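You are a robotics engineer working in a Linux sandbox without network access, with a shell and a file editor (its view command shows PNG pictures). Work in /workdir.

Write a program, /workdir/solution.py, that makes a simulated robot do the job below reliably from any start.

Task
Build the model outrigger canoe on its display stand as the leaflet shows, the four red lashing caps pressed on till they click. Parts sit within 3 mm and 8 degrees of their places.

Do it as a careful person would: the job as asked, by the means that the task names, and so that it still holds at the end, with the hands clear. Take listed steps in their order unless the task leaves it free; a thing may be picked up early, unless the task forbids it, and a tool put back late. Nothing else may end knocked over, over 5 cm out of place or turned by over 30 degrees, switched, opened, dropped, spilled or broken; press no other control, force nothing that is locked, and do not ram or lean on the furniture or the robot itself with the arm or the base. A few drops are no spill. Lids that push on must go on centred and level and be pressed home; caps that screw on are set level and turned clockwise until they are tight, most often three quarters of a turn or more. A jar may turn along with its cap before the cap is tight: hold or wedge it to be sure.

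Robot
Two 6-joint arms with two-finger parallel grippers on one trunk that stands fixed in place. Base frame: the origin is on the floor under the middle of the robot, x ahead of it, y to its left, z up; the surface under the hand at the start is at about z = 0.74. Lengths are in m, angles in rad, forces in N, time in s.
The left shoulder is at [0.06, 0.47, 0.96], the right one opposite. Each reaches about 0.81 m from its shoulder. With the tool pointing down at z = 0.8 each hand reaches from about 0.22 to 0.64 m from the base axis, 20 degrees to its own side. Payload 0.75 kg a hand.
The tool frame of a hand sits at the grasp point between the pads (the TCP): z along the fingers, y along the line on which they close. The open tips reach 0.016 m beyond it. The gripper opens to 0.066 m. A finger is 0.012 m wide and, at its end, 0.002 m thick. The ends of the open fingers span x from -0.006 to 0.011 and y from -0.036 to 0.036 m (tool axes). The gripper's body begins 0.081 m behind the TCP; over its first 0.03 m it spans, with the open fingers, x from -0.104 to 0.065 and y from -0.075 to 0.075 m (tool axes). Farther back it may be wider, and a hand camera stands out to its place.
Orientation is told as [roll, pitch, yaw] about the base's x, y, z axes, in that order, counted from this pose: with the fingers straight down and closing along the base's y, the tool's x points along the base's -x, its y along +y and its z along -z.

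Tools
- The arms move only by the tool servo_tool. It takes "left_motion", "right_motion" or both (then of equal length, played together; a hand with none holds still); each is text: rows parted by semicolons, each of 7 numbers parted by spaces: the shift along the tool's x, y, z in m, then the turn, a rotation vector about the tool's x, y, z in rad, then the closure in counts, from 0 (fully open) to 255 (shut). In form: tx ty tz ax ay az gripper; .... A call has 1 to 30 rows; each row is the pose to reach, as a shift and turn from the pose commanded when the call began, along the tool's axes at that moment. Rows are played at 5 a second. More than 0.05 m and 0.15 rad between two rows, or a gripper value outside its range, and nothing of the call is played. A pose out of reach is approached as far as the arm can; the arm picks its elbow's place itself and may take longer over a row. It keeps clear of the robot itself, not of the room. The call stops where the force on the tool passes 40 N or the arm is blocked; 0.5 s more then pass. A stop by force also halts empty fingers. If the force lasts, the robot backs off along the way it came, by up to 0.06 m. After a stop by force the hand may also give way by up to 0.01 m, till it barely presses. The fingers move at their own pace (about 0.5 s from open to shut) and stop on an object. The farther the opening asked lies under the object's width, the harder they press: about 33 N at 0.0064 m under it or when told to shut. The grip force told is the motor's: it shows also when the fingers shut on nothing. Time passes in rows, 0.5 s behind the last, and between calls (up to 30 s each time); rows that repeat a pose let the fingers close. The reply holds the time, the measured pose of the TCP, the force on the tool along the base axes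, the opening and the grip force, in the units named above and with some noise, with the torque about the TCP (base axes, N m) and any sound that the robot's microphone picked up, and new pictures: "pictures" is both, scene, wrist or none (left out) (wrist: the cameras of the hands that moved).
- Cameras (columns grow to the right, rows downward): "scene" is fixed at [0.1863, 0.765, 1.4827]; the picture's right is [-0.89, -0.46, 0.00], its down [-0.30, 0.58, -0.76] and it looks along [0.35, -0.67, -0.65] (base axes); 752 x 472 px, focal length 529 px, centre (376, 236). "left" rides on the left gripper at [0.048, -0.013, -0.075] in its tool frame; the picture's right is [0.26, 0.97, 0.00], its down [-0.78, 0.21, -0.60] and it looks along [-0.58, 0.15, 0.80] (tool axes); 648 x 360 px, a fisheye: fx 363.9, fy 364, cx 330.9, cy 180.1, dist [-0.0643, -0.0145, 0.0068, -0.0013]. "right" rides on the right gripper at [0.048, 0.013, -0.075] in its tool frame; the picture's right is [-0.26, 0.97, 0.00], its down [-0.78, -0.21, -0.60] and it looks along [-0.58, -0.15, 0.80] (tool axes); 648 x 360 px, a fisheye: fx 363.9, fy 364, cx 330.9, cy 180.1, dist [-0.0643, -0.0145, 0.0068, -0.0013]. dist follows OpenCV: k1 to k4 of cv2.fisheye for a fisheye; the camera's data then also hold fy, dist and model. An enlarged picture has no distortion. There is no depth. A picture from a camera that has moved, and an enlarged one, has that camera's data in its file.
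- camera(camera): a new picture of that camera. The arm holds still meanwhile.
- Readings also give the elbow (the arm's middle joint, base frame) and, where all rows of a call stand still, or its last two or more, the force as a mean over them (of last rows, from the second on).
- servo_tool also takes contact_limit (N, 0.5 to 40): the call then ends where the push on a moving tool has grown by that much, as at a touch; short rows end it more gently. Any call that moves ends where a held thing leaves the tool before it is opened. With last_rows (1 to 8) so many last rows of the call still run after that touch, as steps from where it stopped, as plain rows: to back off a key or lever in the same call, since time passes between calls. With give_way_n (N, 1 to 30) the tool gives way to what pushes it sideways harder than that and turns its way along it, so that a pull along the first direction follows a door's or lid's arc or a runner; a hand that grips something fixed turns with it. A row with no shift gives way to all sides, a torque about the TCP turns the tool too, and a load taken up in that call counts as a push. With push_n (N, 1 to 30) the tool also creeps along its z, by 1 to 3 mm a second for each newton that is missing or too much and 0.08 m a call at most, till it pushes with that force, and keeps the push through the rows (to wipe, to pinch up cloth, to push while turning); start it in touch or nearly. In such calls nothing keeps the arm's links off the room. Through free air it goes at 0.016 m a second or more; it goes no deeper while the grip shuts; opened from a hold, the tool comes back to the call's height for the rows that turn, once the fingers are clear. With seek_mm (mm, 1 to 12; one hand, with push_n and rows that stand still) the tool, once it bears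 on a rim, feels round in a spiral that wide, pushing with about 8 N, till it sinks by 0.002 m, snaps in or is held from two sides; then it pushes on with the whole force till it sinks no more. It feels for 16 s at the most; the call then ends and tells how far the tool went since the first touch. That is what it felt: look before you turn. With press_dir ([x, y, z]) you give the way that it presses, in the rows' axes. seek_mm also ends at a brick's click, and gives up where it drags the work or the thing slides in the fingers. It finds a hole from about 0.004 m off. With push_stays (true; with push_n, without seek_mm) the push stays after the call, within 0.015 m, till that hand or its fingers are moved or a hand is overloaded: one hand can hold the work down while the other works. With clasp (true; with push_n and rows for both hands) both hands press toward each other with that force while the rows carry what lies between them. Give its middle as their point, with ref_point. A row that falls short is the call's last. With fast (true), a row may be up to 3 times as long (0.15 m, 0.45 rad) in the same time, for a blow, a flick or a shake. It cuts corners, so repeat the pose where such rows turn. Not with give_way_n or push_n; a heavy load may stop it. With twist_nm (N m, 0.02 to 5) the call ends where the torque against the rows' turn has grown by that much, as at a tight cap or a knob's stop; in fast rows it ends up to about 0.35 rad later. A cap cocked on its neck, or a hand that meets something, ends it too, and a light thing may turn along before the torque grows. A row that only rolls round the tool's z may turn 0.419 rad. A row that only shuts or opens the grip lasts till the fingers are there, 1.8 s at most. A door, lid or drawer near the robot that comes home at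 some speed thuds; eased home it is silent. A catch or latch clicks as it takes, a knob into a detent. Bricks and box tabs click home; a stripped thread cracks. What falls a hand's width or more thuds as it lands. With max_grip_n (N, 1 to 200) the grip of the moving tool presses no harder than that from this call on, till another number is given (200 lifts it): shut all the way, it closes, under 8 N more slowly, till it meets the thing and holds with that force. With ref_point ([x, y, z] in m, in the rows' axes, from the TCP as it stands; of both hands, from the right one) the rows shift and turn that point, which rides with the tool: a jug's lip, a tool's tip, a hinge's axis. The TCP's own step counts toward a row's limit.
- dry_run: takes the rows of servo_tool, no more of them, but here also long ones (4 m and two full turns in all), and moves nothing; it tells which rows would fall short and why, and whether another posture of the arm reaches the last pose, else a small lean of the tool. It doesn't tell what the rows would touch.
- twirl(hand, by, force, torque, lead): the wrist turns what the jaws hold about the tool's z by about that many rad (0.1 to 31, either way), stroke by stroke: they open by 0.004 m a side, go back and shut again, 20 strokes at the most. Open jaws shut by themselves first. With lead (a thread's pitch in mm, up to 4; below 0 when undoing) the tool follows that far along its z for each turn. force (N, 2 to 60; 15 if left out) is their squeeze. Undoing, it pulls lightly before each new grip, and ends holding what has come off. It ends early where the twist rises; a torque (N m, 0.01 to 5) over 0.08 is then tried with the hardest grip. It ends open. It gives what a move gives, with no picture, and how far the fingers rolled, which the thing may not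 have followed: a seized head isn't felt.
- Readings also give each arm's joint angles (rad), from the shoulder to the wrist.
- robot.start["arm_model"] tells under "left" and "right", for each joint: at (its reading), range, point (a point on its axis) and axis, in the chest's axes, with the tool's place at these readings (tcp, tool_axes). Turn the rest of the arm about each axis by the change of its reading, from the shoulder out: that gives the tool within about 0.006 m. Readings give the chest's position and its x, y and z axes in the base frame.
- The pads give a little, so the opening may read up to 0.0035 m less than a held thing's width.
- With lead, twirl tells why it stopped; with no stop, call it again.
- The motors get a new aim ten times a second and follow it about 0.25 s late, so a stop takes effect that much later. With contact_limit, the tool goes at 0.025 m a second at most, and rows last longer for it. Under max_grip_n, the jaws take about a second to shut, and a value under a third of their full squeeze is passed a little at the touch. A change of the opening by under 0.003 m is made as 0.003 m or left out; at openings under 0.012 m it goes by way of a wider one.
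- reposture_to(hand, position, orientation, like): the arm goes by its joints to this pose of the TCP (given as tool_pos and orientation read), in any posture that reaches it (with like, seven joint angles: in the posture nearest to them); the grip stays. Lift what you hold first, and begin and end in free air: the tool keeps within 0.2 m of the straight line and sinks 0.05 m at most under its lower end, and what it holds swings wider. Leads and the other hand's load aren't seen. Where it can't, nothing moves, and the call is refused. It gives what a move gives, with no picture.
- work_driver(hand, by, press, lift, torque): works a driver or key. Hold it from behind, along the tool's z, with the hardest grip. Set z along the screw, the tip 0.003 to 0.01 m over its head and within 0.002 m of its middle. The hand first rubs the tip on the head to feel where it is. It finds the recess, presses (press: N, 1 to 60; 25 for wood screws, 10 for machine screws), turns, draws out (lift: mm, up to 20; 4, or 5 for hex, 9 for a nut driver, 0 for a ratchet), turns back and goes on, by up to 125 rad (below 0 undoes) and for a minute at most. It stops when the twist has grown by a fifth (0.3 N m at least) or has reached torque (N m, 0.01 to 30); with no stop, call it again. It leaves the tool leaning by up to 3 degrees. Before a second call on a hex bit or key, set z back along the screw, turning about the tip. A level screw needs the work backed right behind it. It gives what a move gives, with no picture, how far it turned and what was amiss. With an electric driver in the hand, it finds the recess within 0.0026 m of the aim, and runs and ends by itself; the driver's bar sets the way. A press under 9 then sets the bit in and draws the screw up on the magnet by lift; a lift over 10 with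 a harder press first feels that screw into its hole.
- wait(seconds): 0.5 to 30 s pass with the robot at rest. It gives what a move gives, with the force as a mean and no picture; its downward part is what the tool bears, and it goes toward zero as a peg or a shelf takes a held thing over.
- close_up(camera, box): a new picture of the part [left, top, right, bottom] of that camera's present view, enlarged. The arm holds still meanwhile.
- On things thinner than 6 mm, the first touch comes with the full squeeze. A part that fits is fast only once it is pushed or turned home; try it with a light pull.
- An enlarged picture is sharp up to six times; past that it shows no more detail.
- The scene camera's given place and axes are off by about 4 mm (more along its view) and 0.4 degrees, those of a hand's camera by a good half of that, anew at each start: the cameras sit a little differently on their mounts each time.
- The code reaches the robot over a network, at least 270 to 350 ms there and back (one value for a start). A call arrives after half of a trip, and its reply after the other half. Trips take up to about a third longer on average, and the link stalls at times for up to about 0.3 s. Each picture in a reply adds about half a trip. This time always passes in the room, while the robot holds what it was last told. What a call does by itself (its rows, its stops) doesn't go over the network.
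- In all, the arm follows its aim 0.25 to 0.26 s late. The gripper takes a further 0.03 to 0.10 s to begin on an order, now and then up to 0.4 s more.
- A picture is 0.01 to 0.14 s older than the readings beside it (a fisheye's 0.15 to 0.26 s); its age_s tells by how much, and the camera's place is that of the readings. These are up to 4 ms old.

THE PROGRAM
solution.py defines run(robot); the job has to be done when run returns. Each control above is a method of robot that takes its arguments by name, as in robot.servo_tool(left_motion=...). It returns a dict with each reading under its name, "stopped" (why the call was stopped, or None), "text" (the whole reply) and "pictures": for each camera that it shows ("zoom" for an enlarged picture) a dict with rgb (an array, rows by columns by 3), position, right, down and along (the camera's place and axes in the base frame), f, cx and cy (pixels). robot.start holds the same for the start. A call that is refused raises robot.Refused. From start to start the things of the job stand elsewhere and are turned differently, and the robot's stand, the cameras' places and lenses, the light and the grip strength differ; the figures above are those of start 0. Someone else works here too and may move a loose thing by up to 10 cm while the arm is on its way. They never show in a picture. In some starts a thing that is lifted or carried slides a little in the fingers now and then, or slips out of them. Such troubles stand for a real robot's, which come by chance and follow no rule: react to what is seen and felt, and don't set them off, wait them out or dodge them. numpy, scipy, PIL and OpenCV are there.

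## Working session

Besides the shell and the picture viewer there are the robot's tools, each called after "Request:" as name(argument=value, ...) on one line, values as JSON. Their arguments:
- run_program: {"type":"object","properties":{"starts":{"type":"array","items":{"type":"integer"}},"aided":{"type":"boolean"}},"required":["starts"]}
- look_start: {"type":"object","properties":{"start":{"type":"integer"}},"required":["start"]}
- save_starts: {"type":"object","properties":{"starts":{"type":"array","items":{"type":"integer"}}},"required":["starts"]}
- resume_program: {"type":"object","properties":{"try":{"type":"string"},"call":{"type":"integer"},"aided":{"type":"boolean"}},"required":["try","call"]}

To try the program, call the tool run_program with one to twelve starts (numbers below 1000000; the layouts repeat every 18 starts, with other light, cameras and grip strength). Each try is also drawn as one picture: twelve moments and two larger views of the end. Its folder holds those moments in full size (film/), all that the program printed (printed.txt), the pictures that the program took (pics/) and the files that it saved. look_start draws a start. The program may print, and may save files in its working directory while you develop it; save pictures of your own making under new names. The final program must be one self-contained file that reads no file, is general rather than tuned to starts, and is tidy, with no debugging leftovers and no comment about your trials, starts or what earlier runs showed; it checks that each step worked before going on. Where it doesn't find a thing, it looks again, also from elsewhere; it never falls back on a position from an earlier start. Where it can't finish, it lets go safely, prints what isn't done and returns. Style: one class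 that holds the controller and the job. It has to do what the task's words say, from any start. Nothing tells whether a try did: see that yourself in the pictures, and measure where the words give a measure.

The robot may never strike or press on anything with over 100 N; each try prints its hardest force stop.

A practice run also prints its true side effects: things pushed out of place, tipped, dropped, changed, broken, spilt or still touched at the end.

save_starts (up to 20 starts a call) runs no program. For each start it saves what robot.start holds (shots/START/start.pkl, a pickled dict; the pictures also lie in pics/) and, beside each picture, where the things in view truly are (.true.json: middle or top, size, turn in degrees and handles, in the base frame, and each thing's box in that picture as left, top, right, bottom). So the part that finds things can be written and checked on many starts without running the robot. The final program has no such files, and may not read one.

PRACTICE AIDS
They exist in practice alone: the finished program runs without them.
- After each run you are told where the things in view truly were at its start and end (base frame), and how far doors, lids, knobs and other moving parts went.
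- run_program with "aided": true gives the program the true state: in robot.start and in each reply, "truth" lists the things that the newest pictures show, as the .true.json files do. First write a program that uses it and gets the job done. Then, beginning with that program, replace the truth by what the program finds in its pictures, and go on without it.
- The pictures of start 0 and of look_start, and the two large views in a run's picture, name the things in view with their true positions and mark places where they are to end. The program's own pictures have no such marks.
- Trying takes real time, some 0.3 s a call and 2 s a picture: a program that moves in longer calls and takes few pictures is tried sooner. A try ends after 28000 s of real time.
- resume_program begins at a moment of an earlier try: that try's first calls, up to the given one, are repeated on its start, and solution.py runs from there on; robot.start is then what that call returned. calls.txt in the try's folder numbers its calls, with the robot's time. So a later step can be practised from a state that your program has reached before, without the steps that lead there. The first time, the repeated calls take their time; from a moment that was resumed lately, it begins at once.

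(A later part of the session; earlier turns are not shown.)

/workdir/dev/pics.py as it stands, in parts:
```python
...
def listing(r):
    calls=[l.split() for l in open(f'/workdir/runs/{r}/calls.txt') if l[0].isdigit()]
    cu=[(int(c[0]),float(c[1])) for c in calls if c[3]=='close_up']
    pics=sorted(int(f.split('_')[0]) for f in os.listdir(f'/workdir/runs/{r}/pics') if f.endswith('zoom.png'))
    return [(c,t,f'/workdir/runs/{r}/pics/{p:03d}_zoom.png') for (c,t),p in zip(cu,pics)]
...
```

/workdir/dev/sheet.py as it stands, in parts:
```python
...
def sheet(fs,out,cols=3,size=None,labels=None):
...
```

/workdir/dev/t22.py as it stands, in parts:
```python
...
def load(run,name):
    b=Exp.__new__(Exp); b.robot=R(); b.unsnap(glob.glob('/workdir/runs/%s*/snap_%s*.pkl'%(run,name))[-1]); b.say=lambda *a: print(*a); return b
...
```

Request:
run_program(starts=[116,117,118,119,120,121,129,131])

```text
start 116: the program ran to its end; ended at 2304 s after 1286 calls; force stops 0; side effects: none; picture: runs/063_start116/film.png
truly, at the start (base frame, m): canoe display stand middle [0.567, 0.0, 0.758], turned -90.0 degrees; canoe hull middle [0.356, 0.025, 0.769], turned -90.0 degrees; outrigger float middle [0.43, 0.036, 0.769], turned -83.0 degrees; outrigger boom middle [0.602, -0.275, 0.749], turned -5.0 degrees; outrigger boom middle [0.662, -0.245, 0.749], turned -16.0 degrees; canoe seat middle [0.5, -0.295, 0.751], turned -33.0 degrees; canoe seat middle [0.433, -0.29, 0.751], turned -6.0 degrees; canoe seat middle [0.53, -0.211, 0.751], turned 155.0 degrees; bamboo platform middle [0.575, -0.472, 0.751], turned 67.0 degrees; tiki figure middle [0.411, 0.247, 0.764], turned 98.0 degrees; little drum middle [0.645, 0.224, 0.755], turned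 86.0 degrees; carved prow middle [0.555, 0.185, 0.746], turned -5.0 degrees; tall stern post middle [0.51, 0.412, 0.791], turned -90.0 degrees; paddle middle [0.435, 0.4, 0.799], turned -90.0 degrees; paddle middle [0.435, 0.32, 0.799], turned -90.0 degrees; large beige sail middle [0.61, 0.393, 0.873], turned -90.0 degrees
truly, at the end (base frame, m): canoe display stand middle [0.399, -0.011, 0.758], turned -88.0 degrees; canoe hull middle [0.453, -0.008, 0.791], turned -88.0 degrees; outrigger float middle [0.338, -0.012, 0.791], turned -88.0 degrees; outrigger boom middle [0.398, -0.095, 0.811], turned 92.0 degrees; outrigger boom middle [0.392, 0.075, 0.811], turned -88.0 degrees; canoe seat middle [0.455, -0.054, 0.799], turned 92.0 degrees; canoe seat middle [0.453, -0.008, 0.799], turned -88.0 degrees; canoe seat middle [0.452, 0.038, 0.799], turned -88.0 degrees; bamboo platform middle [0.396, -0.009, 0.821], turned -88.0 degrees; tiki figure middle [0.394, 0.027, 0.845], turned -87.0 degrees; little drum middle [0.397, -0.045, 0.836], turned -1.0 degrees; carved prow middle [0.447, 0.198, 0.809], turned -88.0 degrees; tall stern post middle [0.46, -0.2, 0.833], turned -88.0 degrees; paddle middle [0.399, -0.138, 0.809], turned 91.0 degrees; paddle middle [0.388, 0.117, 0.809], turned -87.0 degrees; large beige sail middle [0.45, 0.072, 0.915], turned -88.0 degrees
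At 394 s: the seat is not where it was
At 675 s: the boom did not go in
The canoe is built.

start 117: the program ran to its end; ended at 2309 s after 1304 calls; force stops 2, the hardest at 46 N; side effects: none; picture: runs/063_start117/film.png
truly, at the start (base frame, m): canoe display stand middle [0.633, 0.111, 0.758], turned -96.0 degrees; canoe hull middle [0.413, 0.053, 0.769], turned -90.0 degrees; outrigger float middle [0.475, 0.074, 0.769], turned -86.0 degrees; outrigger boom middle [0.675, -0.139, 0.749], turned -123.0 degrees; outrigger boom middle [0.566, -0.241, 0.749], turned 73.0 degrees; canoe seat middle [0.546, -0.096, 0.751], turned -88.0 degrees; canoe seat middle [0.552, -0.167, 0.751], turned 102.0 degrees; canoe seat middle [0.527, -0.364, 0.751], turned 102.0 degrees; bamboo platform middle [0.666, -0.415, 0.754], turned -124.0 degrees; tiki figure middle [0.606, 0.418, 0.764], turned -107.0 degrees; little drum middle [0.435, 0.518, 0.755], turned 29.0 degrees; carved prow middle [0.424, 0.334, 0.746], turned 166.0 degrees; tall stern post middle [0.56, 0.462, 0.791], turned -90.0 degrees; paddle middle [0.485, 0.45, 0.799], turned -90.0 degrees; paddle middle [0.485, 0.37, 0.799], turned -90.0 degrees; large beige sail middle [0.66, 0.443, 0.873], turned -90.0 degrees
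truly, at the end (base frame, m): canoe display stand middle [0.445, 0.016, 0.758], turned -88.0 degrees; canoe hull middle [0.5, 0.018, 0.791], turned -87.0 degrees; outrigger float middle [0.384, 0.013, 0.791], turned -88.0 degrees; outrigger boom middle [0.438, 0.101, 0.811], turned 93.0 degrees; outrigger boom middle [0.445, -0.069, 0.811], turned 93.0 degrees; canoe seat middle [0.501, -0.027, 0.799], turned 93.0 degrees; canoe seat middle [0.499, 0.019, 0.799], turned 93.0 degrees; canoe seat middle [0.498, 0.064, 0.799], turned 93.0 degrees; bamboo platform middle [0.441, 0.017, 0.821], turned -88.0 degrees; tiki figure middle [0.44, 0.053, 0.845], turned -88.0 degrees; little drum middle [0.442, -0.019, 0.836], turned 16.0 degrees; carved prow middle [0.49, 0.224, 0.809], turned -87.0 degrees; tall stern post middle [0.508, -0.174, 0.833], turned -87.0 degrees; paddle middle [0.432, 0.144, 0.809], turned 94.0 degrees; paddle middle [0.445, -0.112, 0.809], turned -87.0 degrees; large beige sail middle [0.496, 0.099, 0.915], turned -87.0 degrees
At 682 s: the seat does not sit right
At 2052 s: the left hand was stopped: stopped in row 7 (left hand): the held thing left the tool; the commanded pose is now the measured one
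At 2116 s: the small_sail has been drawn nearer
At 2157 s: no way to take the small_sail
At 2200 s: no way to take the small_sail
At 2229 s: no way to take the small_sail
Not done: small_sail

start 118: the program ran to its end; ended at 1828 s after 1025 calls; force stops 0; side effects: none; picture: runs/063_start118/film.png
truly, at the start (base frame, m): canoe display stand middle [0.52, 0.043, 0.758], turned -85.0 degrees; canoe hull middle [0.301, 0.129, 0.769], turned -92.0 degrees; outrigger float middle [0.375, 0.009, 0.769], turned -97.0 degrees; outrigger boom middle [0.497, -0.233, 0.749], turned 91.0 degrees; outrigger boom middle [0.565, -0.169, 0.749], turned 93.0 degrees; canoe seat middle [0.459, -0.304, 0.751], turned 18.0 degrees; canoe seat middle [0.539, -0.49, 0.751], turned 73.0 degrees; canoe seat middle [0.321, -0.391, 0.751], turned -52.0 degrees; bamboo platform middle [0.468, -0.375, 0.756], turned 180.0 degrees; tiki figure middle [0.498, 0.27, 0.764], turned -27.0 degrees; little drum middle [0.361, 0.508, 0.755], turned 70.0 degrees; carved prow middle [0.287, 0.521, 0.746], turned 170.0 degrees; tall stern post middle [0.46, 0.462, 0.791], turned -90.0 degrees; paddle middle [0.385, 0.45, 0.799], turned -90.0 degrees; paddle middle [0.385, 0.37, 0.799], turned -90.0 degrees; large beige sail middle [0.56, 0.443, 0.873], turned -90.0 degrees
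truly, at the end (base frame, m): canoe display stand middle [0.393, 0.02, 0.758], turned -92.0 degrees; canoe hull middle [0.448, 0.019, 0.791], turned -91.0 degrees; outrigger float middle [0.331, 0.022, 0.791], turned -91.0 degrees; outrigger boom middle [0.388, -0.065, 0.811], turned 89.0 degrees; outrigger boom middle [0.392, 0.105, 0.811], turned -91.0 degrees; canoe seat middle [0.45, 0.066, 0.799], turned -91.0 degrees; canoe seat middle [0.448, 0.019, 0.799], turned -91.0 degrees; canoe seat middle [0.447, -0.027, 0.799], turned -91.0 degrees; bamboo platform middle [0.39, 0.02, 0.821], turned 89.0 degrees; tiki figure middle [0.391, 0.057, 0.845], turned -89.0 degrees; little drum middle [0.39, -0.016, 0.836], turned 162.0 degrees; carved prow middle [0.453, 0.225, 0.809], turned -91.0 degrees; tall stern post middle [0.444, -0.173, 0.833], turned -91.0 degrees; paddle middle [0.383, -0.108, 0.809], turned -92.0 degrees; paddle middle [0.391, 0.148, 0.809], turned 88.0 degrees; large beige sail middle [0.451, 0.099, 0.915], turned -91.0 degrees
The canoe is built.

start 119: the program ran to its end; ended at 1926 s after 1126 calls; force stops 0; side effects: none; picture: runs/063_start119/film.png
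truly, at the start (base frame, m): canoe display stand middle [0.544, -0.003, 0.758], turned 73.0 degrees; canoe hull middle [0.316, 0.079, 0.769], turned -87.0 degrees; outrigger float middle [0.386, 0.05, 0.769], turned -90.0 degrees; outrigger boom middle [0.577, -0.206, 0.749], turned -90.0 degrees; outrigger boom middle [0.352, -0.485, 0.749], turned -9.0 degrees; canoe seat middle [0.398, -0.225, 0.751], turned -1.0 degrees; canoe seat middle [0.36, -0.353, 0.751], turned -107.0 degrees; canoe seat middle [0.416, -0.319, 0.751], turned -167.0 degrees; bamboo platform middle [0.564, -0.373, 0.756], turned 1.0 degrees; tiki figure middle [0.583, 0.205, 0.764], turned -90.0 degrees; little drum middle [0.441, 0.213, 0.755], turned -82.0 degrees; carved prow middle [0.401, 0.548, 0.746], turned -113.0 degrees; tall stern post middle [0.46, 0.462, 0.791], turned -90.0 degrees; paddle middle [0.385, 0.45, 0.799], turned -90.0 degrees; paddle middle [0.385, 0.37, 0.799], turned -90.0 degrees; large beige sail middle [0.56, 0.443, 0.873], turned -90.0 degrees
truly, at the end (base frame, m): canoe display stand middle [0.389, 0.009, 0.758], turned 88.0 degrees; canoe hull middle [0.333, 0.011, 0.791], turned -92.0 degrees; outrigger float middle [0.45, 0.006, 0.791], turned -92.0 degrees; outrigger boom middle [0.395, 0.094, 0.811], turned 88.0 degrees; outrigger boom middle [0.388, -0.076, 0.811], turned 88.0 degrees; canoe seat middle [0.334, 0.011, 0.799], turned -92.0 degrees; canoe seat middle [0.335, 0.057, 0.799], turned 88.0 degrees; canoe seat middle [0.332, -0.035, 0.799], turned -92.0 degrees; bamboo platform middle [0.392, 0.009, 0.821], turned 88.0 degrees; tiki figure middle [0.39, -0.027, 0.845], turned 86.0 degrees; little drum middle [0.394, 0.045, 0.836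], turned -56.0 degrees; carved prow middle [0.325, -0.195, 0.809], turned 88.0 degrees; tall stern post middle [0.34, 0.203, 0.833], turned 88.0 degrees; paddle middle [0.399, 0.138, 0.809], turned 87.0 degrees; paddle middle [0.39, -0.119, 0.809], turned -94.0 degrees; large beige sail middle [0.33, -0.069, 0.915], turned 88.0 degrees
At 192 s: the stand is not where it was
The canoe is built.

start 120: the program ran to its end; ended at 1939 s after 1050 calls; force stops 0; side effects: none; picture: runs/063_start120/film.png
truly, at the start (base frame, m): canoe display stand middle [0.535, -0.03, 0.758], turned -102.0 degrees; canoe hull middle [0.32, -0.044, 0.769], turned -90.0 degrees; outrigger float middle [0.388, -0.036, 0.769], turned -89.0 degrees; outrigger boom middle [0.527, -0.302, 0.749], turned 89.0 degrees; outrigger boom middle [0.573, -0.34, 0.749], turned -89.0 degrees; canoe seat middle [0.51, -0.219, 0.751], turned -86.0 degrees; canoe seat middle [0.292, -0.31, 0.751], turned -20.0 degrees; canoe seat middle [0.426, -0.239, 0.751], turned -114.0 degrees; bamboo platform middle [0.512, -0.439, 0.756], turned -9.0 degrees; tiki figure middle [0.268, 0.018, 0.764], turned 5.0 degrees; little drum middle [0.37, 0.198, 0.755], turned -98.0 degrees; carved prow middle [0.295, 0.324, 0.746], turned -134.0 degrees; tall stern post middle [0.46, 0.362, 0.791], turned -90.0 degrees; paddle middle [0.385, 0.35, 0.799], turned -90.0 degrees; paddle middle [0.385, 0.27, 0.799], turned -90.0 degrees; large beige sail middle [0.56, 0.343, 0.873], turned -90.0 degrees
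truly, at the end (base frame, m): canoe display stand middle [0.394, -0.026, 0.758], turned -95.0 degrees; canoe hull middle [0.448, -0.03, 0.791], turned -94.0 degrees; outrigger float middle [0.333, -0.021, 0.791], turned -95.0 degrees; outrigger boom middle [0.383, -0.11, 0.811], turned 85.0 degrees; outrigger boom middle [0.397, 0.059, 0.811], turned 85.0 degrees; canoe seat middle [0.445, -0.076, 0.799], turned -94.0 degrees; canoe seat middle [0.448, -0.03, 0.799], turned -94.0 degrees; canoe seat middle [0.451, 0.016, 0.799], turned 86.0 degrees; bamboo platform middle [0.39, -0.025, 0.821], turned -94.0 degrees; tiki figure middle [0.392, 0.01, 0.845], turned -95.0 degrees; little drum middle [0.387, -0.061, 0.836], turned 73.0 degrees; carved prow middle [0.463, 0.175, 0.809], turned -94.0 degrees; tall stern post middle [0.434, -0.222, 0.833], turned -94.0 degrees; paddle middle [0.398, 0.104, 0.809], turned 85.0 degrees; paddle middle [0.379, -0.153, 0.809], turned -95.0 degrees; large beige sail middle [0.454, 0.05, 0.915], turned -94.0 degrees
At 176 s: the stand is not where it was
The canoe is built.

start 121: the program ran to its end; ended at 2032 s after 1145 calls; force stops 0; side effects: none; picture: runs/063_start121/film.png
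truly, at the start (base frame, m): canoe display stand middle [0.646, 0.104, 0.758], turned 177.0 degrees; canoe hull middle [0.321, 0.063, 0.769], turned -90.0 degrees; outrigger float middle [0.41, 0.065, 0.769], turned -78.0 degrees; outrigger boom middle [0.405, -0.198, 0.749], turned -96.0 degrees; outrigger boom middle [0.54, -0.099, 0.749], turned -27.0 degrees; canoe seat middle [0.542, -0.202, 0.751], turned -73.0 degrees; canoe seat middle [0.348, -0.292, 0.751], turned 18.0 degrees; canoe seat middle [0.633, -0.417, 0.751], turned -95.0 degrees; bamboo platform middle [0.538, -0.277, 0.749], turned -9.0 degrees; tiki figure middle [0.501, 0.232, 0.764], turned 87.0 degrees; little drum middle [0.266, 0.076, 0.755], turned -19.0 degrees; carved prow middle [0.323, 0.529, 0.746], turned -163.0 degrees; tall stern post middle [0.46, 0.462, 0.791], turned -90.0 degrees; paddle middle [0.385, 0.45, 0.799], turned -90.0 degrees; paddle middle [0.385, 0.37, 0.799], turned -90.0 degrees; large beige sail middle [0.56, 0.443, 0.873], turned -90.0 degrees
truly, at the end (base frame, m): canoe display stand middle [0.386, 0.035, 0.758], turned -92.0 degrees; canoe hull middle [0.439, 0.033, 0.791], turned -92.0 degrees; outrigger float middle [0.324, 0.036, 0.791], turned 88.0 degrees; outrigger boom middle [0.379, -0.05, 0.811], turned -92.0 degrees; outrigger boom middle [0.384, 0.12, 0.811], turned 89.0 degrees; canoe seat middle [0.439, 0.033, 0.799], turned -92.0 degrees; canoe seat middle [0.438, -0.013, 0.799], turned -91.0 degrees; canoe seat middle [0.44, 0.079, 0.799], turned -92.0 degrees; bamboo platform middle [0.381, 0.035, 0.821], turned 89.0 degrees; tiki figure middle [0.382, 0.071, 0.845], turned -91.0 degrees; little drum middle [0.38, 0.0, 0.836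], turned 100.0 degrees; carved prow middle [0.444, 0.239, 0.809], turned -92.0 degrees; tall stern post middle [0.434, -0.159, 0.833], turned -92.0 degrees; paddle middle [0.376, -0.093, 0.809], turned -92.0 degrees; paddle middle [0.384, 0.163, 0.809], turned -92.0 degrees; large beige sail middle [0.442, 0.113, 0.915], turned -92.0 degrees
The canoe is built.

start 129: the program ran to its end; ended at 2264 s after 1247 calls; force stops 0; side effects: none; picture: runs/063_start129/film.png
truly, at the start (base frame, m): canoe display stand middle [0.577, 0.109, 0.758], turned -98.0 degrees; canoe hull middle [0.368, 0.1, 0.769], turned -90.0 degrees; outrigger float middle [0.432, 0.1, 0.769], turned -86.0 degrees; outrigger boom middle [0.534, -0.158, 0.749], turned -98.0 degrees; outrigger boom middle [0.657, -0.235, 0.749], turned -84.0 degrees; canoe seat middle [0.38, -0.253, 0.751], turned -76.0 degrees; canoe seat middle [0.395, -0.439, 0.751], turned 6.0 degrees; canoe seat middle [0.682, -0.152, 0.751], turned 67.0 degrees; bamboo platform middle [0.614, -0.37, 0.753], turned 33.0 degrees; tiki figure middle [0.38, 0.562, 0.764], turned -90.0 degrees; little drum middle [0.305, 0.268, 0.755], turned 92.0 degrees; carved prow middle [0.551, 0.402, 0.746], turned -114.0 degrees; tall stern post middle [0.51, 0.512, 0.791], turned -90.0 degrees; paddle middle [0.435, 0.5, 0.799], turned -90.0 degrees; paddle middle [0.435, 0.42, 0.799], turned -90.0 degrees; large beige sail middle [0.61, 0.493, 0.873], turned -90.0 degrees
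truly, at the end (base frame, m): canoe display stand middle [0.382, 0.038, 0.758], turned -88.0 degrees; canoe hull middle [0.436, 0.041, 0.791], turned -88.0 degrees; outrigger float middle [0.32, 0.035, 0.791], turned -88.0 degrees; outrigger boom middle [0.381, -0.047, 0.811], turned -88.0 degrees; outrigger boom middle [0.374, 0.123, 0.811], turned 93.0 degrees; canoe seat middle [0.438, -0.006, 0.799], turned 92.0 degrees; canoe seat middle [0.436, 0.04, 0.799], turned -88.0 degrees; canoe seat middle [0.434, 0.087, 0.799], turned 92.0 degrees; bamboo platform middle [0.378, 0.038, 0.821], turned 93.0 degrees; tiki figure middle [0.376, 0.074, 0.845], turned -87.0 degrees; little drum middle [0.379, 0.002, 0.836], turned -114.0 degrees; carved prow middle [0.429, 0.246, 0.809], turned -88.0 degrees; tall stern post middle [0.443, -0.152, 0.833], turned -88.0 degrees; paddle middle [0.372, 0.165, 0.809], turned 91.0 degrees; paddle middle [0.383, -0.087, 0.809], turned -88.0 degrees; large beige sail middle [0.433, 0.121, 0.915], turned -88.0 degrees
At 156 s: the left hand was stopped: stopped in row 5 (left hand): the held thing left the tool; the commanded pose is now the measured one
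At 1213 s: the tiki does not sit right
The canoe is built.

start 131: the program ran to its end; ended at 2325 s after 1262 calls; force stops 0; side effects: none; picture: runs/063_start131/film.png
truly, at the start (base frame, m): canoe display stand middle [0.665, 0.178, 0.758], turned -5.0 degrees; canoe hull middle [0.369, 0.139, 0.769], turned -93.0 degrees; outrigger float middle [0.446, 0.17, 0.769], turned -92.0 degrees; outrigger boom middle [0.66, -0.055, 0.749], turned 72.0 degrees; outrigger boom middle [0.606, -0.234, 0.749], turned -99.0 degrees; canoe seat middle [0.558, -0.147, 0.751], turned 113.0 degrees; canoe seat middle [0.401, -0.169, 0.751], turned 63.0 degrees; canoe seat middle [0.517, -0.368, 0.751], turned -121.0 degrees; bamboo platform middle [0.598, -0.302, 0.756], turned 1.0 degrees; tiki figure middle [0.479, 0.386, 0.764], turned -34.0 degrees; little drum middle [0.346, 0.466, 0.755], turned 163.0 degrees; carved prow middle [0.671, 0.48, 0.746], turned -141.0 degrees; tall stern post middle [0.51, 0.512, 0.791], turned -90.0 degrees; paddle middle [0.435, 0.5, 0.799], turned -90.0 degrees; paddle middle [0.435, 0.42, 0.799], turned -90.0 degrees; large beige sail middle [0.61, 0.493, 0.873], turned -90.0 degrees
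truly, at the end (base frame, m): canoe display stand middle [0.394, 0.024, 0.758], turned 85.0 degrees; canoe hull middle [0.34, 0.029, 0.791], turned -95.0 degrees; outrigger float middle [0.456, 0.019, 0.791], turned 85.0 degrees; outrigger boom middle [0.391, -0.06, 0.811], turned -95.0 degrees; outrigger boom middle [0.405, 0.109, 0.811], turned 85.0 degrees; canoe seat middle [0.337, -0.016, 0.799], turned 85.0 degrees; canoe seat middle [0.344, 0.075, 0.799], turned 85.0 degrees; canoe seat middle [0.341, 0.03, 0.799], turned -95.0 degrees; bamboo platform middle [0.398, 0.025, 0.821], turned 85.0 degrees; tiki figure middle [0.395, -0.011, 0.845], turned 84.0 degrees; little drum middle [0.401, 0.06, 0.836], turned -98.0 degrees; carved prow middle [0.322, -0.176, 0.809], turned 85.0 degrees; tall stern post middle [0.357, 0.221, 0.833], turned 85.0 degrees; paddle middle [0.388, -0.104, 0.809], turned -95.0 degrees; paddle middle [0.411, 0.151, 0.809], turned -94.0 degrees; large beige sail middle [0.333, -0.05, 0.915], turned 85.0 degrees
At 395 s: the left hand was stopped: stopped in row 9 (left hand): the held thing left the tool; the commanded pose is now the measured one
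At 514 s: the seat is not where it was
At 813 s: the fingers did not close on the boom
At 2129 s: the small_sail can't be made out in the hand
At 2129 s: no way to take the small_sail
At 2190 s: no way to take the small_sail
At 2247 s: no way to take the small_sail
Not done: small_sail
```

```bash
cd /workdir; ls runs/063_start117/film runs/063_start131/film; ls runs/063_start117/pics | tail -30 | tr '\n' ' '; echo; ls runs/063_start131/pics | tail -40 | tr '\n' ' '; echo; awk '$2>2020 && $2<2130' runs/063_start117/calls.txt | tr '\n' ';'; echo; awk '$2>2060 && $2<2200' runs/063_start131/calls.txt | tr '\n' ';'; grep -n "def small_sail_shape" -A12 src/shapes.py; grep -n "def sail_shape" -A14 src/shapes.py src/forms.py; cat dev/ends.py
```

```text
runs/063_start117/film:
00_0s.png
01_53s.png
02_103s.png
03_222s.png
04_346s.png
05_536s.png
06_743s.png
07_915s.png
08_1134s.png
09_1548s.png
10_1905s.png
11_2309s.png

runs/063_start131/film:
00_0s.png
01_50s.png
02_128s.png
03_218s.png
04_339s.png
05_524s.png
06_807s.png
07_1002s.png
08_1233s.png
09_1520s.png
10_2082s.png
11_2325s.png
970_zoom.json 970_zoom.png 972_zoom.json 972_zoom.png 973_zoom.json 973_zoom.png 975_zoom.json 975_zoom.png 976_zoom.json 976_zoom.png 978_zoom.json 978_zoom.png 979_zoom.json 979_zoom.png 980_zoom.json 980_zoom.png 981_zoom.json 981_zoom.png 984_zoom.json 984_zoom.png 985_zoom.json 985_zoom.png 986_zoom.json 986_zoom.png 988_zoom.json 988_zoom.png 991_zoom.json 991_zoom.png 993_zoom.json 993_zoom.png 
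953_zoom.json 953_zoom.png 954_zoom.json 954_zoom.png 957_zoom.json 957_zoom.png 958_zoom.json 958_zoom.png 959_zoom.json 959_zoom.png 960_zoom.json 960_zoom.png 962_zoom.json 962_zoom.png 964_zoom.json 964_zoom.png 973_zoom.json 973_zoom.png 974_zoom.json 974_zoom.png 975_zoom.json 975_zoom.png 976_zoom.json 976_zoom.png 979_zoom.json 979_zoom.png 980_zoom.json 980_zoom.png 992_zoom.json 992_zoom.png 993_zoom.json 993_zoom.png 995_zoom.json 995_zoom.png 996_zoom.json 996_zoom.png 998_zoom.json 998_zoom.png 999_zoom.json 999_zoom.png 
1128 2020.1 s close_up;1129 2020.8 s close_up;1130 2022.2 s servo_tool;1131 2022.5 s close_up;1132 2023.2 s close_up;1133 2023.8 s close_up;1134 2024.5 s close_up;1135 2026.3 s servo_tool;1136 2028.1 s servo_tool;1137 2028.4 s close_up;1138 2028.8 s close_up;1139 2030.2 s close_up;1140 2030.8 s close_up;1141 2040.7 s servo_tool;1142 2042.2 s servo_tool;1143 2042.4 s close_up;1144 2044.6 s servo_tool;1145 2044.8 s close_up;1146 2047.1 s servo_tool;1147 2048.1 s servo_tool;1148 2049.5 s servo_tool;1149 2052.1 s servo_tool;1150 2053.0 s reposture_to;1151 2054.8 s servo_tool;1152 2055.1 s close_up;1153 2057.1 s reposture_to;1154 2061.6 s servo_tool;1155 2065.2 s servo_tool;1156 2065.4 s close_up;1157 2066.8 s close_up;1158 2072.9 s servo_tool;1159 2073.2 s close_up;1160 2075.3 s servo_tool;1161 2075.6 s close_up;1162 2077.6 s servo_tool;1163 2078.9 s servo_tool;1164 2081.6 s servo_tool;1165 2082.6 s reposture_to;1166 2084.4 s servo_tool;1167 2084.6 s close_up;1168 2089.2 s servo_tool;1169 2089.5 s close_up;1170 2090.7 s close_up;1171 2091.7 s close_up;1172 2098.2 s servo_tool;1173 2098.5 s close_up;1174 2099.7 s close_up;1175 2107.0 s servo_tool;1176 2107.3 s close_up;1177 2109.0 s servo_tool;1178 2113.8 s servo_tool;1179 2116.2 s servo_tool;1180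 2116.5 s close_up;1181 2117.6 s close_up;1182 2123.0 s servo_tool;1183 2123.2 s close_up;1184 2126.7 s servo_tool;1185 2127.0 s close_up;1186 2129.0 s servo_tool;
1121 2061.7 s servo_tool;1122 2062.1 s close_up;1123 2064.1 s servo_tool;1124 2064.4 s close_up;1125 2066.1 s servo_tool;1126 2067.2 s servo_tool;1127 2068.6 s servo_tool;1128 2070.5 s servo_tool;1129 2074.7 s servo_tool;1130 2081.7 s servo_tool;1131 2085.6 s servo_tool;1132 2086.1 s close_up;1133 2086.7 s close_up;1134 2088.2 s close_up;1135 2088.9 s close_up;1136 2090.9 s servo_tool;1137 2095.8 s servo_tool;1138 2096.2 s close_up;1139 2096.7 s close_up;1140 2098.3 s close_up;1141 2099.1 s close_up;1142 2101.8 s servo_tool;1143 2103.1 s servo_tool;1144 2103.4 s close_up;1145 2104.0 s close_up;1146 2105.7 s close_up;1147 2106.4 s close_up;1148 2108.8 s servo_tool;1149 2110.0 s servo_tool;1150 2110.4 s close_up;1151 2110.9 s close_up;1152 2112.7 s close_up;1153 2113.4 s close_up;1154 2120.2 s servo_tool;1155 2120.5 s close_up;1156 2121.3 s close_up;1157 2125.0 s servo_tool;1158 2126.1 s servo_tool;1159 2127.5 s servo_tool;1160 2129.4 s servo_tool;1161 2129.7 s close_up;1162 2130.5 s close_up;1163 2144.2 s servo_tool;1164 2148.4 s servo_tool;1165 2152.5 s servo_tool;1166 2152.9 s close_up;1167 2153.7 s close_up;1168 2159.4 s servo_tool;1169 2160.7 s servo_tool;1170 2161.0 s close_up;1171 2161.8 s close_up;1172 2165.5 s servo_tool;1173 2168.7 s servo_tool;1174 2169.0 s close_up;1175 2169.8 s close_up;1176 2170.4 s close_up;1177 2171.0 s close_up;1178 2171.6 s close_up;1179 2172.3 s close_up;1180 2172.9 s close_up;1181 2173.5 s close_up;1182 2174.1 s close_up;1183 2174.6 s close_up;1184 2175.2 s close_up;1185 2175.9 s close_up;1186 2176.6 s close_up;1187 2177.4 s close_up;1188 2178.0 s close_up;1189 2178.7 s close_up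;1190 2179.3 s close_up;1191 2183.6 s servo_tool;1192 2189.8 s servo_tool;1193 2190.1 s close_up;1194 2190.9 s close_up;1195 2198.6 s servo_tool;111:def small_sail_shape():
112-    spar = [(3, 49.0), (15.6, 52.5), (28.8, 59.3), (41.7, 69.4), (53.2, 83.2), (61.8, 102.1), (66.0, 138.1), (62.5, 165.7), (51.7, 200.9)]
113-    return sail_shape(169.9, [(2, 164.5), (18.7, 145.5), (35.3, 158.6)], spar, "red")
114-
115-
116-def rack_shape(length, half, top, apart, hole):
117-    return shape(box(-length, length, -half, half, 0, top, "pale"), *[mark(np.add(hole, [x, 0, top])) for x in (-apart, apart)])
118-
119-
120-def paddle_rack_shape():
121-    return rack_shape(60.3, 15.0, 20.8, 40.3, circle(0, 0, 0, 3.9))
122-
123-
src/shapes.py:98:def sail_shape(top, notch, spar, tone):
src/shapes.py-99-    foot, thick, thin = 15.2, 5.4, 2.8
src/shapes.py-100-    cloth = [(3, spar[0][1]), *notch, *spar[:0:-1]]
src/shapes.py-101-    return shape(loft([oblong(-w, w, -w, w, z) for w, z in ((2.8, 0), (4, 1.5), (4, foot))], "dark"),
src/shapes.py-102-                 lathe(0, 0, [(thick, foot), (thin, top)], "dark"), tube(spar, 1.6, "dark"),
src/shapes.py-103-                 slab(cloth, 1 / 2, tone, [[0, 1, 2, 9, 10, 11], [2, 3, 6, 7, 8, 9], [3, 4, 5, 6]]))
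src/shapes.py-104-
src/shapes.py-105-
src/shapes.py-106-def large_sail_shape():
src/shapes.py-107-    spar = [(3, 49.1), (20.8, 51.5), (41.2, 59.2), (58.9, 73.9), (72.1, 97.2), (81.8, 124.9), (87.5, 160.5), (88.5, 206.1), (70.6, 261.6)]
src/shapes.py-108-    return sail_shape(229.9, [(2, 224.4), (25.0, 206.1), (48.8, 219.3)], spar, "beige")
src/shapes.py-109-
src/shapes.py-110-
src/shapes.py-111-def small_sail_shape():
src/shapes.py-112-    spar = [(3, 49.0), (15.6, 52.5), (28.8, 59.3), (41.7, 69.4), (53.2, 83.2), (61.8, 102.1), (66.0, 138.1), (62.5, 165.7), (51.7, 200.9)]
"""python dev/ends.py RUNPREFIX starts...: last film frame (cropped) and closing review pictures per try."""
import sys,glob
sys.path.insert(0,'/workdir/dev')
from pics import listing
from sheet import sheet
from PIL import Image
import numpy as np
ims,labels=[],[]
for s in sys.argv[2:]:
    r=f'{sys.argv[1]}_start{s}'
    f=sorted(glob.glob(f'/workdir/runs/{r}/film/*.png'))[-1]
    a=np.array(Image.open(f).convert('RGB')); 
    blue=(a[...,2].astype(int)-a[...,0]>55)&(a[...,2].astype(int)-a[...,1]>12)
    blue[:120]=0
    import cv2
    n,lab,st,c=cv2.connectedComponentsWithStats(cv2.dilate(blue.astype(np.uint8),np.ones((9,9))))
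    x,y=c[1+st[1:,4].argmax()].astype(int)
    x0,y0=np.clip(x-95,0,440),np.clip(y-140,0,200)
    ims.append(a[y0:y0+200,x0:x0+200]); labels.append(s+' end')
    L=listing(r); T=L[-1][1]; L=[x for x in L if x[1]>T-40]
    groups=[[L[0]]]
    for x in L[1:]:
        if x[0]-groups[-1][-1][0]>1: groups.append([])
        groups[-1].append(x)
    big=max(groups,key=len)
    picks=[big[0],big[len(big)*2//3],groups[-1][0],groups[-1][-1]]
    for c,t,p in picks: ims.append(np.array(Image.open(p).convert('RGB').resize((400,400)))); labels.append('%s %.0fs'%(s,t))
sheet(ims,'/workdir/v/a.png',5,380,labels)
```

View /workdir/runs/063_start117/film.png

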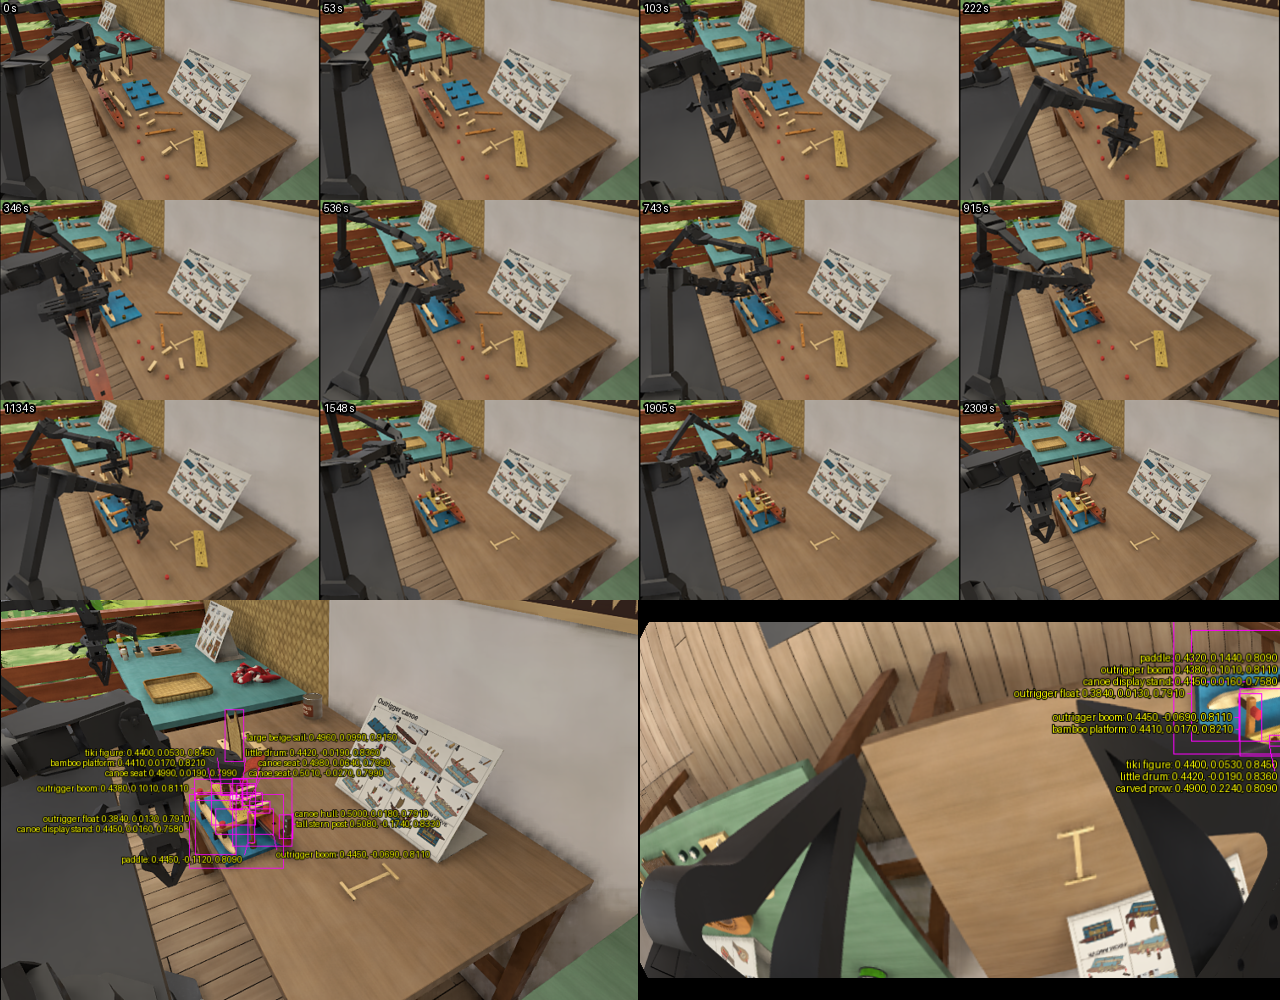

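View /workdir/runs/063_start131/film.png

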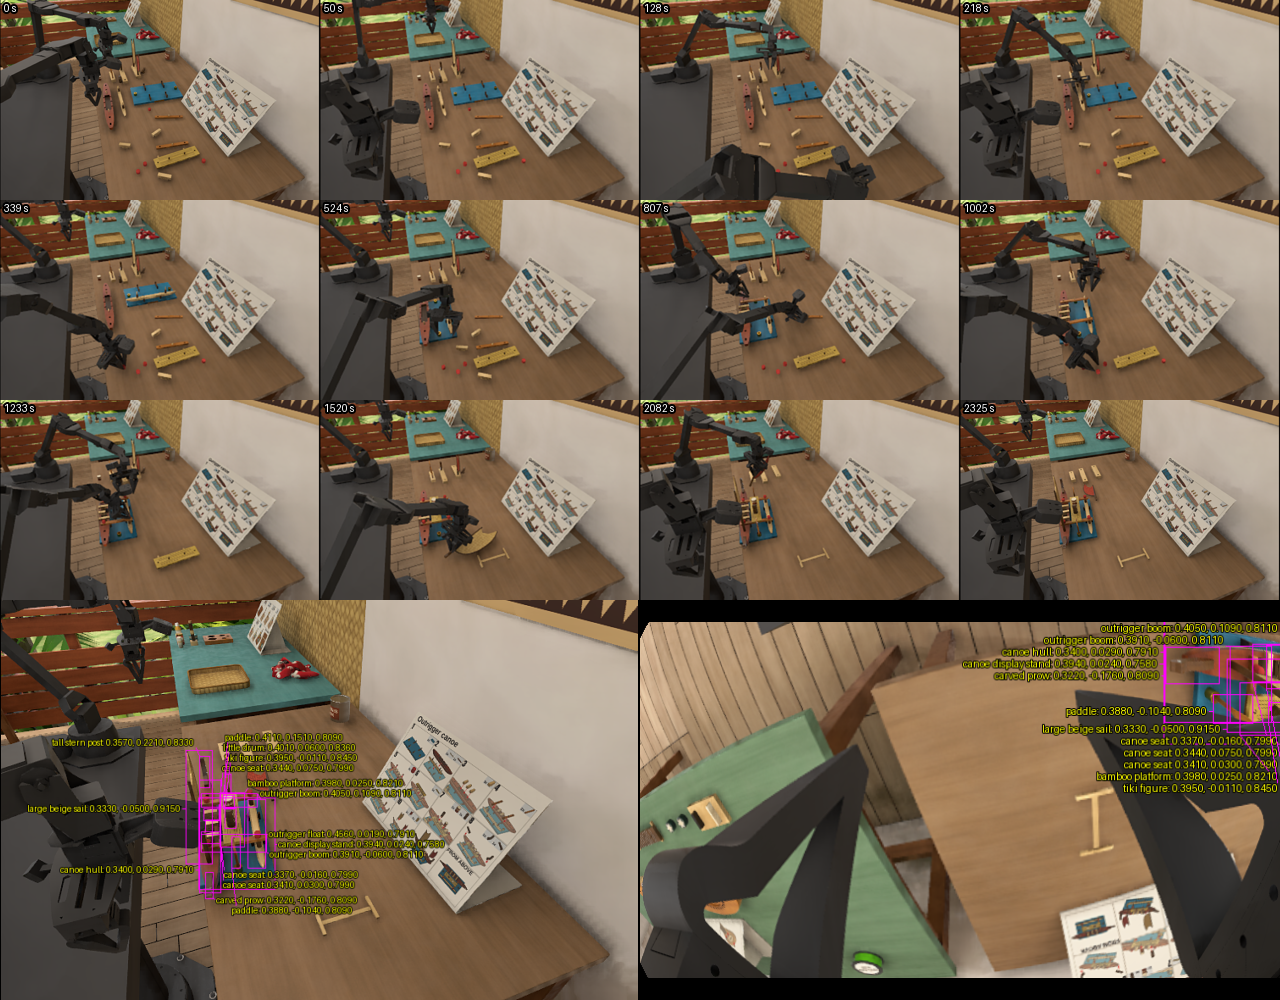

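```bash
cd /workdir; export PYTHONPATH=$PYTHONPATH:/workdir/dev; python - <<'E'
from pics import listing
from sheet import sheet
from PIL import Image
import numpy as np, json
ims,labels=[],[]
for r,calls in (('063_start131',(1122,1124,1132,1133,1138,1139,1144,1145,1150,1151,1155,1156,1161,1162)),('063_start117',(1143,1145,1152,1156,1159,1161,1167,1169,1173,1176,1180,1181,1183,1185))):
    for c,t,p in listing(r):
        if c in calls:
            ims.append(np.array(Image.open(p).convert('RGB').resize((300,300)))); j=json.load(open(p[:-4]+'.json')); labels.append('%s %d %.0fs'%(r[-3:],c,t)); print(r[-3:],c,np.round(j['position'],3),np.round(j['along'],2))
sheet(ims,'/workdir/v/a.png',7,270,labels)
E
grep -n "can't be made out" -B14 -A4 src/fit.py | cut -c1-200; grep -n "def raised" -A8 src/*.py | cut -c1-200;  grep -n "def skewed" -A8 src/*.py | cut -c1-200; sed -n 80,150p src/seek.py | cut -c1-200
```

```text
131 1122 [0.598 0.502 0.924] [ 0.16 -0.84 -0.52]
131 1124 [0.598 0.49  0.899] [ 0.16 -0.84 -0.52]
131 1132 [0.352 0.08  0.956] [-0.07  0.84 -0.53]
131 1133 [ 0.193 -0.401  1.143] [ 0.56 -0.15 -0.81]
131 1138 [0.342 0.066 0.954] [ 0.04  0.92 -0.4 ]
131 1139 [ 0.467 -0.155  0.924] [-0.26  0.97 -0.02]
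131 1144 [0.33  0.08  0.979] [ 0.17  0.79 -0.59]
131 1145 [ 0.468 -0.154  0.924] [-0.26  0.97 -0.02]
131 1150 [0.329 0.077 0.973] [ 0.18  0.83 -0.53]
131 1151 [ 0.469 -0.154  0.926] [-0.26  0.97 -0.02]
131 1155 [0.62  0.283 0.852] [-0.74 -0.5  -0.45]
131 1156 [0.621 0.283 0.852] [-0.74 -0.5  -0.45]
131 1161 [0.621 0.331 0.856] [-0.67 -0.56 -0.5 ]
131 1162 [0.621 0.331 0.857] [-0.67 -0.56 -0.5 ]
117 1143 [0.549 0.45  0.817] [ 0.87 -0.49  0.05]
117 1145 [0.562 0.437 0.802] [ 0.88 -0.48  0.04]
117 1152 [ 0.218 -0.842  1.423] [ 0.41  0.71 -0.58]
117 1156 [0.333 0.522 0.926] [ 0.99 -0.04 -0.1 ]
117 1159 [0.553 0.452 0.82 ] [ 0.87 -0.49  0.02]
117 1161 [0.564 0.436 0.806] [ 0.88 -0.48  0.01]
117 1167 [ 0.218 -0.842  1.423] [ 0.41  0.71 -0.58]
117 1169 [0.361 0.499 0.987] [ 0.97 -0.06 -0.22]
117 1173 [0.633 0.384 1.03 ] [-0.02 -0.41 -0.91]
117 1176 [0.658 0.28  0.805] [ 0.99 -0.07 -0.14]
117 1180 [ 0.218 -0.842  1.423] [ 0.41  0.71 -0.58]
117 1181 [ 0.218 -0.842  1.423] [ 0.41  0.71 -0.58]
117 1183 [0.471 0.407 0.955] [ 0.8  -0.35 -0.48]
117 1185 [0.602 0.296 0.815] [ 0.97 -0.07 -0.23]
97-                self.stir(step, 5, 0.03)
98-                scores = self.make_sure(step, hand)
99-            if (scores[:, 1:] < POOR).all():
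100-                self.doubt(step.hosts)
101-                self.lose(self.the("stand"), "the stand is not where it was")
102-            good = good + 1 if scores[1, 0] > FAIR and not (scores < POOR).any() and angle(self.tool(hand), self.above(step, 0)) < 0.15 else 0
103-            shown = np.fmax(shown, np.fmax(*scores[:, 1:]))
104-            if good == views:
105-                return
106-        if (shown < POOR).any():
107-            self.doubt(step.hosts)
108-            raise Setback("what is to hold the %s is not in its place" % step.kind)
109-        if not (scores[:, 0] > FAIR).any():
110-            self.set_aside(hand)
111:            raise Setback("the %s can't be made out in the hand" % step.kind)
112-
113-    @staticmethod
114-    def doubt(steps):
115-        """Marks parts that have been put in place as needing another look."""
--
355-        finally:
356-            self.restore(memory)
357-            hold.thing.step.clicked &= self.clicks >= clicks
358-            if self.arms[hand].load:
359-                self.open_and_leave(hand)
360-
361-    def skew(self, camera):
362-        """Looks at how the hull lies in its cradles; gives its turn about the vertical."""
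363-        stand, hull = self.the("stand"), self.steps[2]
364-        self.rock([0.3, 1, 0.3], [0.005, 0.002, 0.015])
365-        self.loosen(stand, [0.7, 0.7, 0.1], [0.001, 0.001, 0.003])
366-        scores = self.look(camera, [stand, hull.thing, self.the("float")])
367-        self.note("  skew", scores.round(2), self.rel(hull))
368-        if not (scores[:2] > FAIR).all():
369:            raise Setback("the hull can't be made out in its cradles")
370-        return heading(inverse(self.goal(hull)) @ self.pose(hull.thing))
371-
372-    def straighten(self):
373-        """If the canoe lies askew in its cradles, one hand takes it by the prow and draws it straight while the other's camera watches."""
src/body.py:65:def raised(T, width):
src/body.py-66-    """A grasp's pose, moved up a little where the fingertips would touch the table."""
src/body.py-67-    return shifted(T, np.clip(TABLE + 1.5 * MM - tip_height(T, spread_for(width)), 0, 5 * MM)[..., None] * Z)
src/body.py-68-
src/body.py-69-
src/body.py-70-def skewed(T, width, askew):
src/body.py-71-    """A grasp's pose turned about the vertical, and the width it has to span: the fingers turn the part as they close."""
src/body.py-72-    R, pad = rotation(Z * askew), T[..., :3, :3] @ PAD + T[..., :3, 3]
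src/body.py-73-    return shifted(frame(R) @ T, pad - pad @ R.T), width / math.cos(askew) + 0.022 * abs(math.tan(askew))
src/body.py:70:def skewed(T, width, askew):
src/body.py-71-    """A grasp's pose turned about the vertical, and the width it has to span: the fingers turn the part as they close."""
src/body.py-72-    R, pad = rotation(Z * askew), T[..., :3, :3] @ PAD + T[..., :3, 3]
src/body.py-73-    return shifted(frame(R) @ T, pad - pad @ R.T), width / math.cos(askew) + 0.022 * abs(math.tan(askew))
    def in_rack(self, view, name):
        """The same for a part that stands in its rack."""
        poses = np.array(self.slots(name))
        self.expose(view, [thing for thing in self.things if thing.kind.endswith("rack")])
        return list(zip(*best_poses([view], KINDS[name].form, poses, 2.5, 0.05, 0 * Z))) if len(poses) else []

    def confirm(self, camera, thing, T, racked):
        """Checks in an enlarged picture that the thing is at T (camera frame), and enters it there if so."""
        view = self.photograph(camera, apply(self.pose(camera) @ T, thing.form.corners))
        before, results = self.remember(), [(0.66 if thing.kind.endswith("rack") else 0.58, self.remember())]
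        for settled in (True, False)[:1 + (thing.fallen or thing.kind in ("platform", "prow"))]:
            self.put(thing, camera, T)
            middle = self.middle(thing)
            self.loosen(thing, [1, 1, 7 + 8 * thing.propped], [0.06 + 0.06 * thing.propped] * 2 + [0.03], frame(swing(Z, unit(middle - self.pose(camera)[:3, 3])), middle))
            self.attach(thing, None)
            if settled and racked:
                rack, apart, height, _ = SLOTS[thing.kind]
                slots = [apply(self.pose(self.the(rack)), np.array([x, 0, height]) * MM) for x in (-apart, apart)]
                self.assume(thing, frame(thing.T[:3, :3], min(slots, key=lambda slot: norm(slot - thing.T[:3, 3]))), 1.5, 1, self.the(rack))
            elif settled:
                self.assume(thing, self.resting(thing), [99, 99, 0.4], [0.004, 0.004, 9])
            results.append((np.nan_to_num(self.align(view, [thing])[0]) - 0.03 * (not settled), self.remember()))
            self.restore(before)
        score, memory = max(results, key=lambda result: result[0])
        self.restore(memory)
        if thing.found and KINDS[thing.kind].grasps and (score < 0.68 or camera is self.scene or thing.propped):
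            thing.glimpse = unit(self.middle(thing) - self.pose(camera)[:3, 3])
        self.note("confirm", camera.name, thing.kind, [round(r[0], 2) for r in results[1:]], thing.found and (self.middle(thing) * 1e3).round())
        return thing.found

    def still_there(self, camera, thing):
        return not self.look(camera, [thing])[0] < FAIR or self.regain(thing, [camera]).any()

    def scan(self, view):
        """Forgets the loose things that a view doesn't show at their places, and finds those that are missing.

        The longer one of these has been sought, the less its colour is insisted on.
        """
        view.latitude = 1 + 0.5 * max([thing.sought for thing in self.things if not thing.found and thing.sought < 3], default=0)
        known = [thing for thing in self.things if thing.found and thing.parent is None and inside(view, apply(view.back, self.middle(thing)))]
        self.match(view, known[:5])
        for thing in known:
            if KINDS[thing.kind].grasps and thing.step is None and view.camera is not self.scene:
                beneath = [other for other in known if other is thing or not KINDS[other.kind].grasps]
                like = best_poses([self.expose(view, beneath)], thing.form, self.pose(thing)[None], 1.5, 0.02, thing.form.centre, 1)[1][0]
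                if like[2] > 0.7 and merit(like) < 0.5 and not self.still_there(view.camera, thing):
                    self.forget(thing)
        cells = apply(view.back, CELLS)
        x, y = np.clip(project(view, cells), 0, view.size - 1).astype(int).T
        room = cv2.distanceTransform(self.expose(view).free.astype(np.uint8), cv2.DIST_L2, 3)[y, x] * cells[:, 2] / view.f
        self.searched += (np.clip(room / 0.025, 0, 1) * np.minimum(0.3 / norm(cells, axis=1), 1)) ** 2
        for name in dict.fromkeys(thing.kind for thing in self.things if not thing.found):
            spec, missing = KINDS[name], [thing for thing in self.things if thing.kind == name and not thing.found]
            fallen = any(thing.fallen for thing in missing)
            options = [(T, like, True) for T, like in self.in_rack(view, name)] if name in SLOTS else []
            if fallen or name == "prow" or name not in SLOTS:
                self.expose(view, [thing for thing in self.things if thing.kind in TOPS and (fallen or name in ("prow", "platform"))])
                options += [(T, like, False) for T, like in self.on_table(view, name, spec.rests if fallen or name == "prow" else spec.rests[:1])]
            if any(thing.propped for thing in missing):
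                options += [(T, like, False) for T, like in self.on_table(view, name, [], 20000)]
            options, tried, most = [(view.back @ T, like, racked) for T, like, racked in options], [], len(missing) + 2
            for T, like, racked in sorted(options, key=lambda option: -merit(option[1])):
                middle = apply(T, spec.form.centre)
                if missing and len(tried) < most and merit(like) > 0.57 and like[1] > 0.45 and like[2] > 0.7 - 0.15 * racked and all(
                        norm(np.cross(middle, ray)) > 0.009 + 0.2 * spec.form.radius for ray in tried):
                    tried.append(unit(middle))
                    self.note("  try", name, like)
                    if self.confirm(view.camera, missing[0], T, racked):
                        missing.pop(0)

    def visit(self, points, distances, **demands):
```

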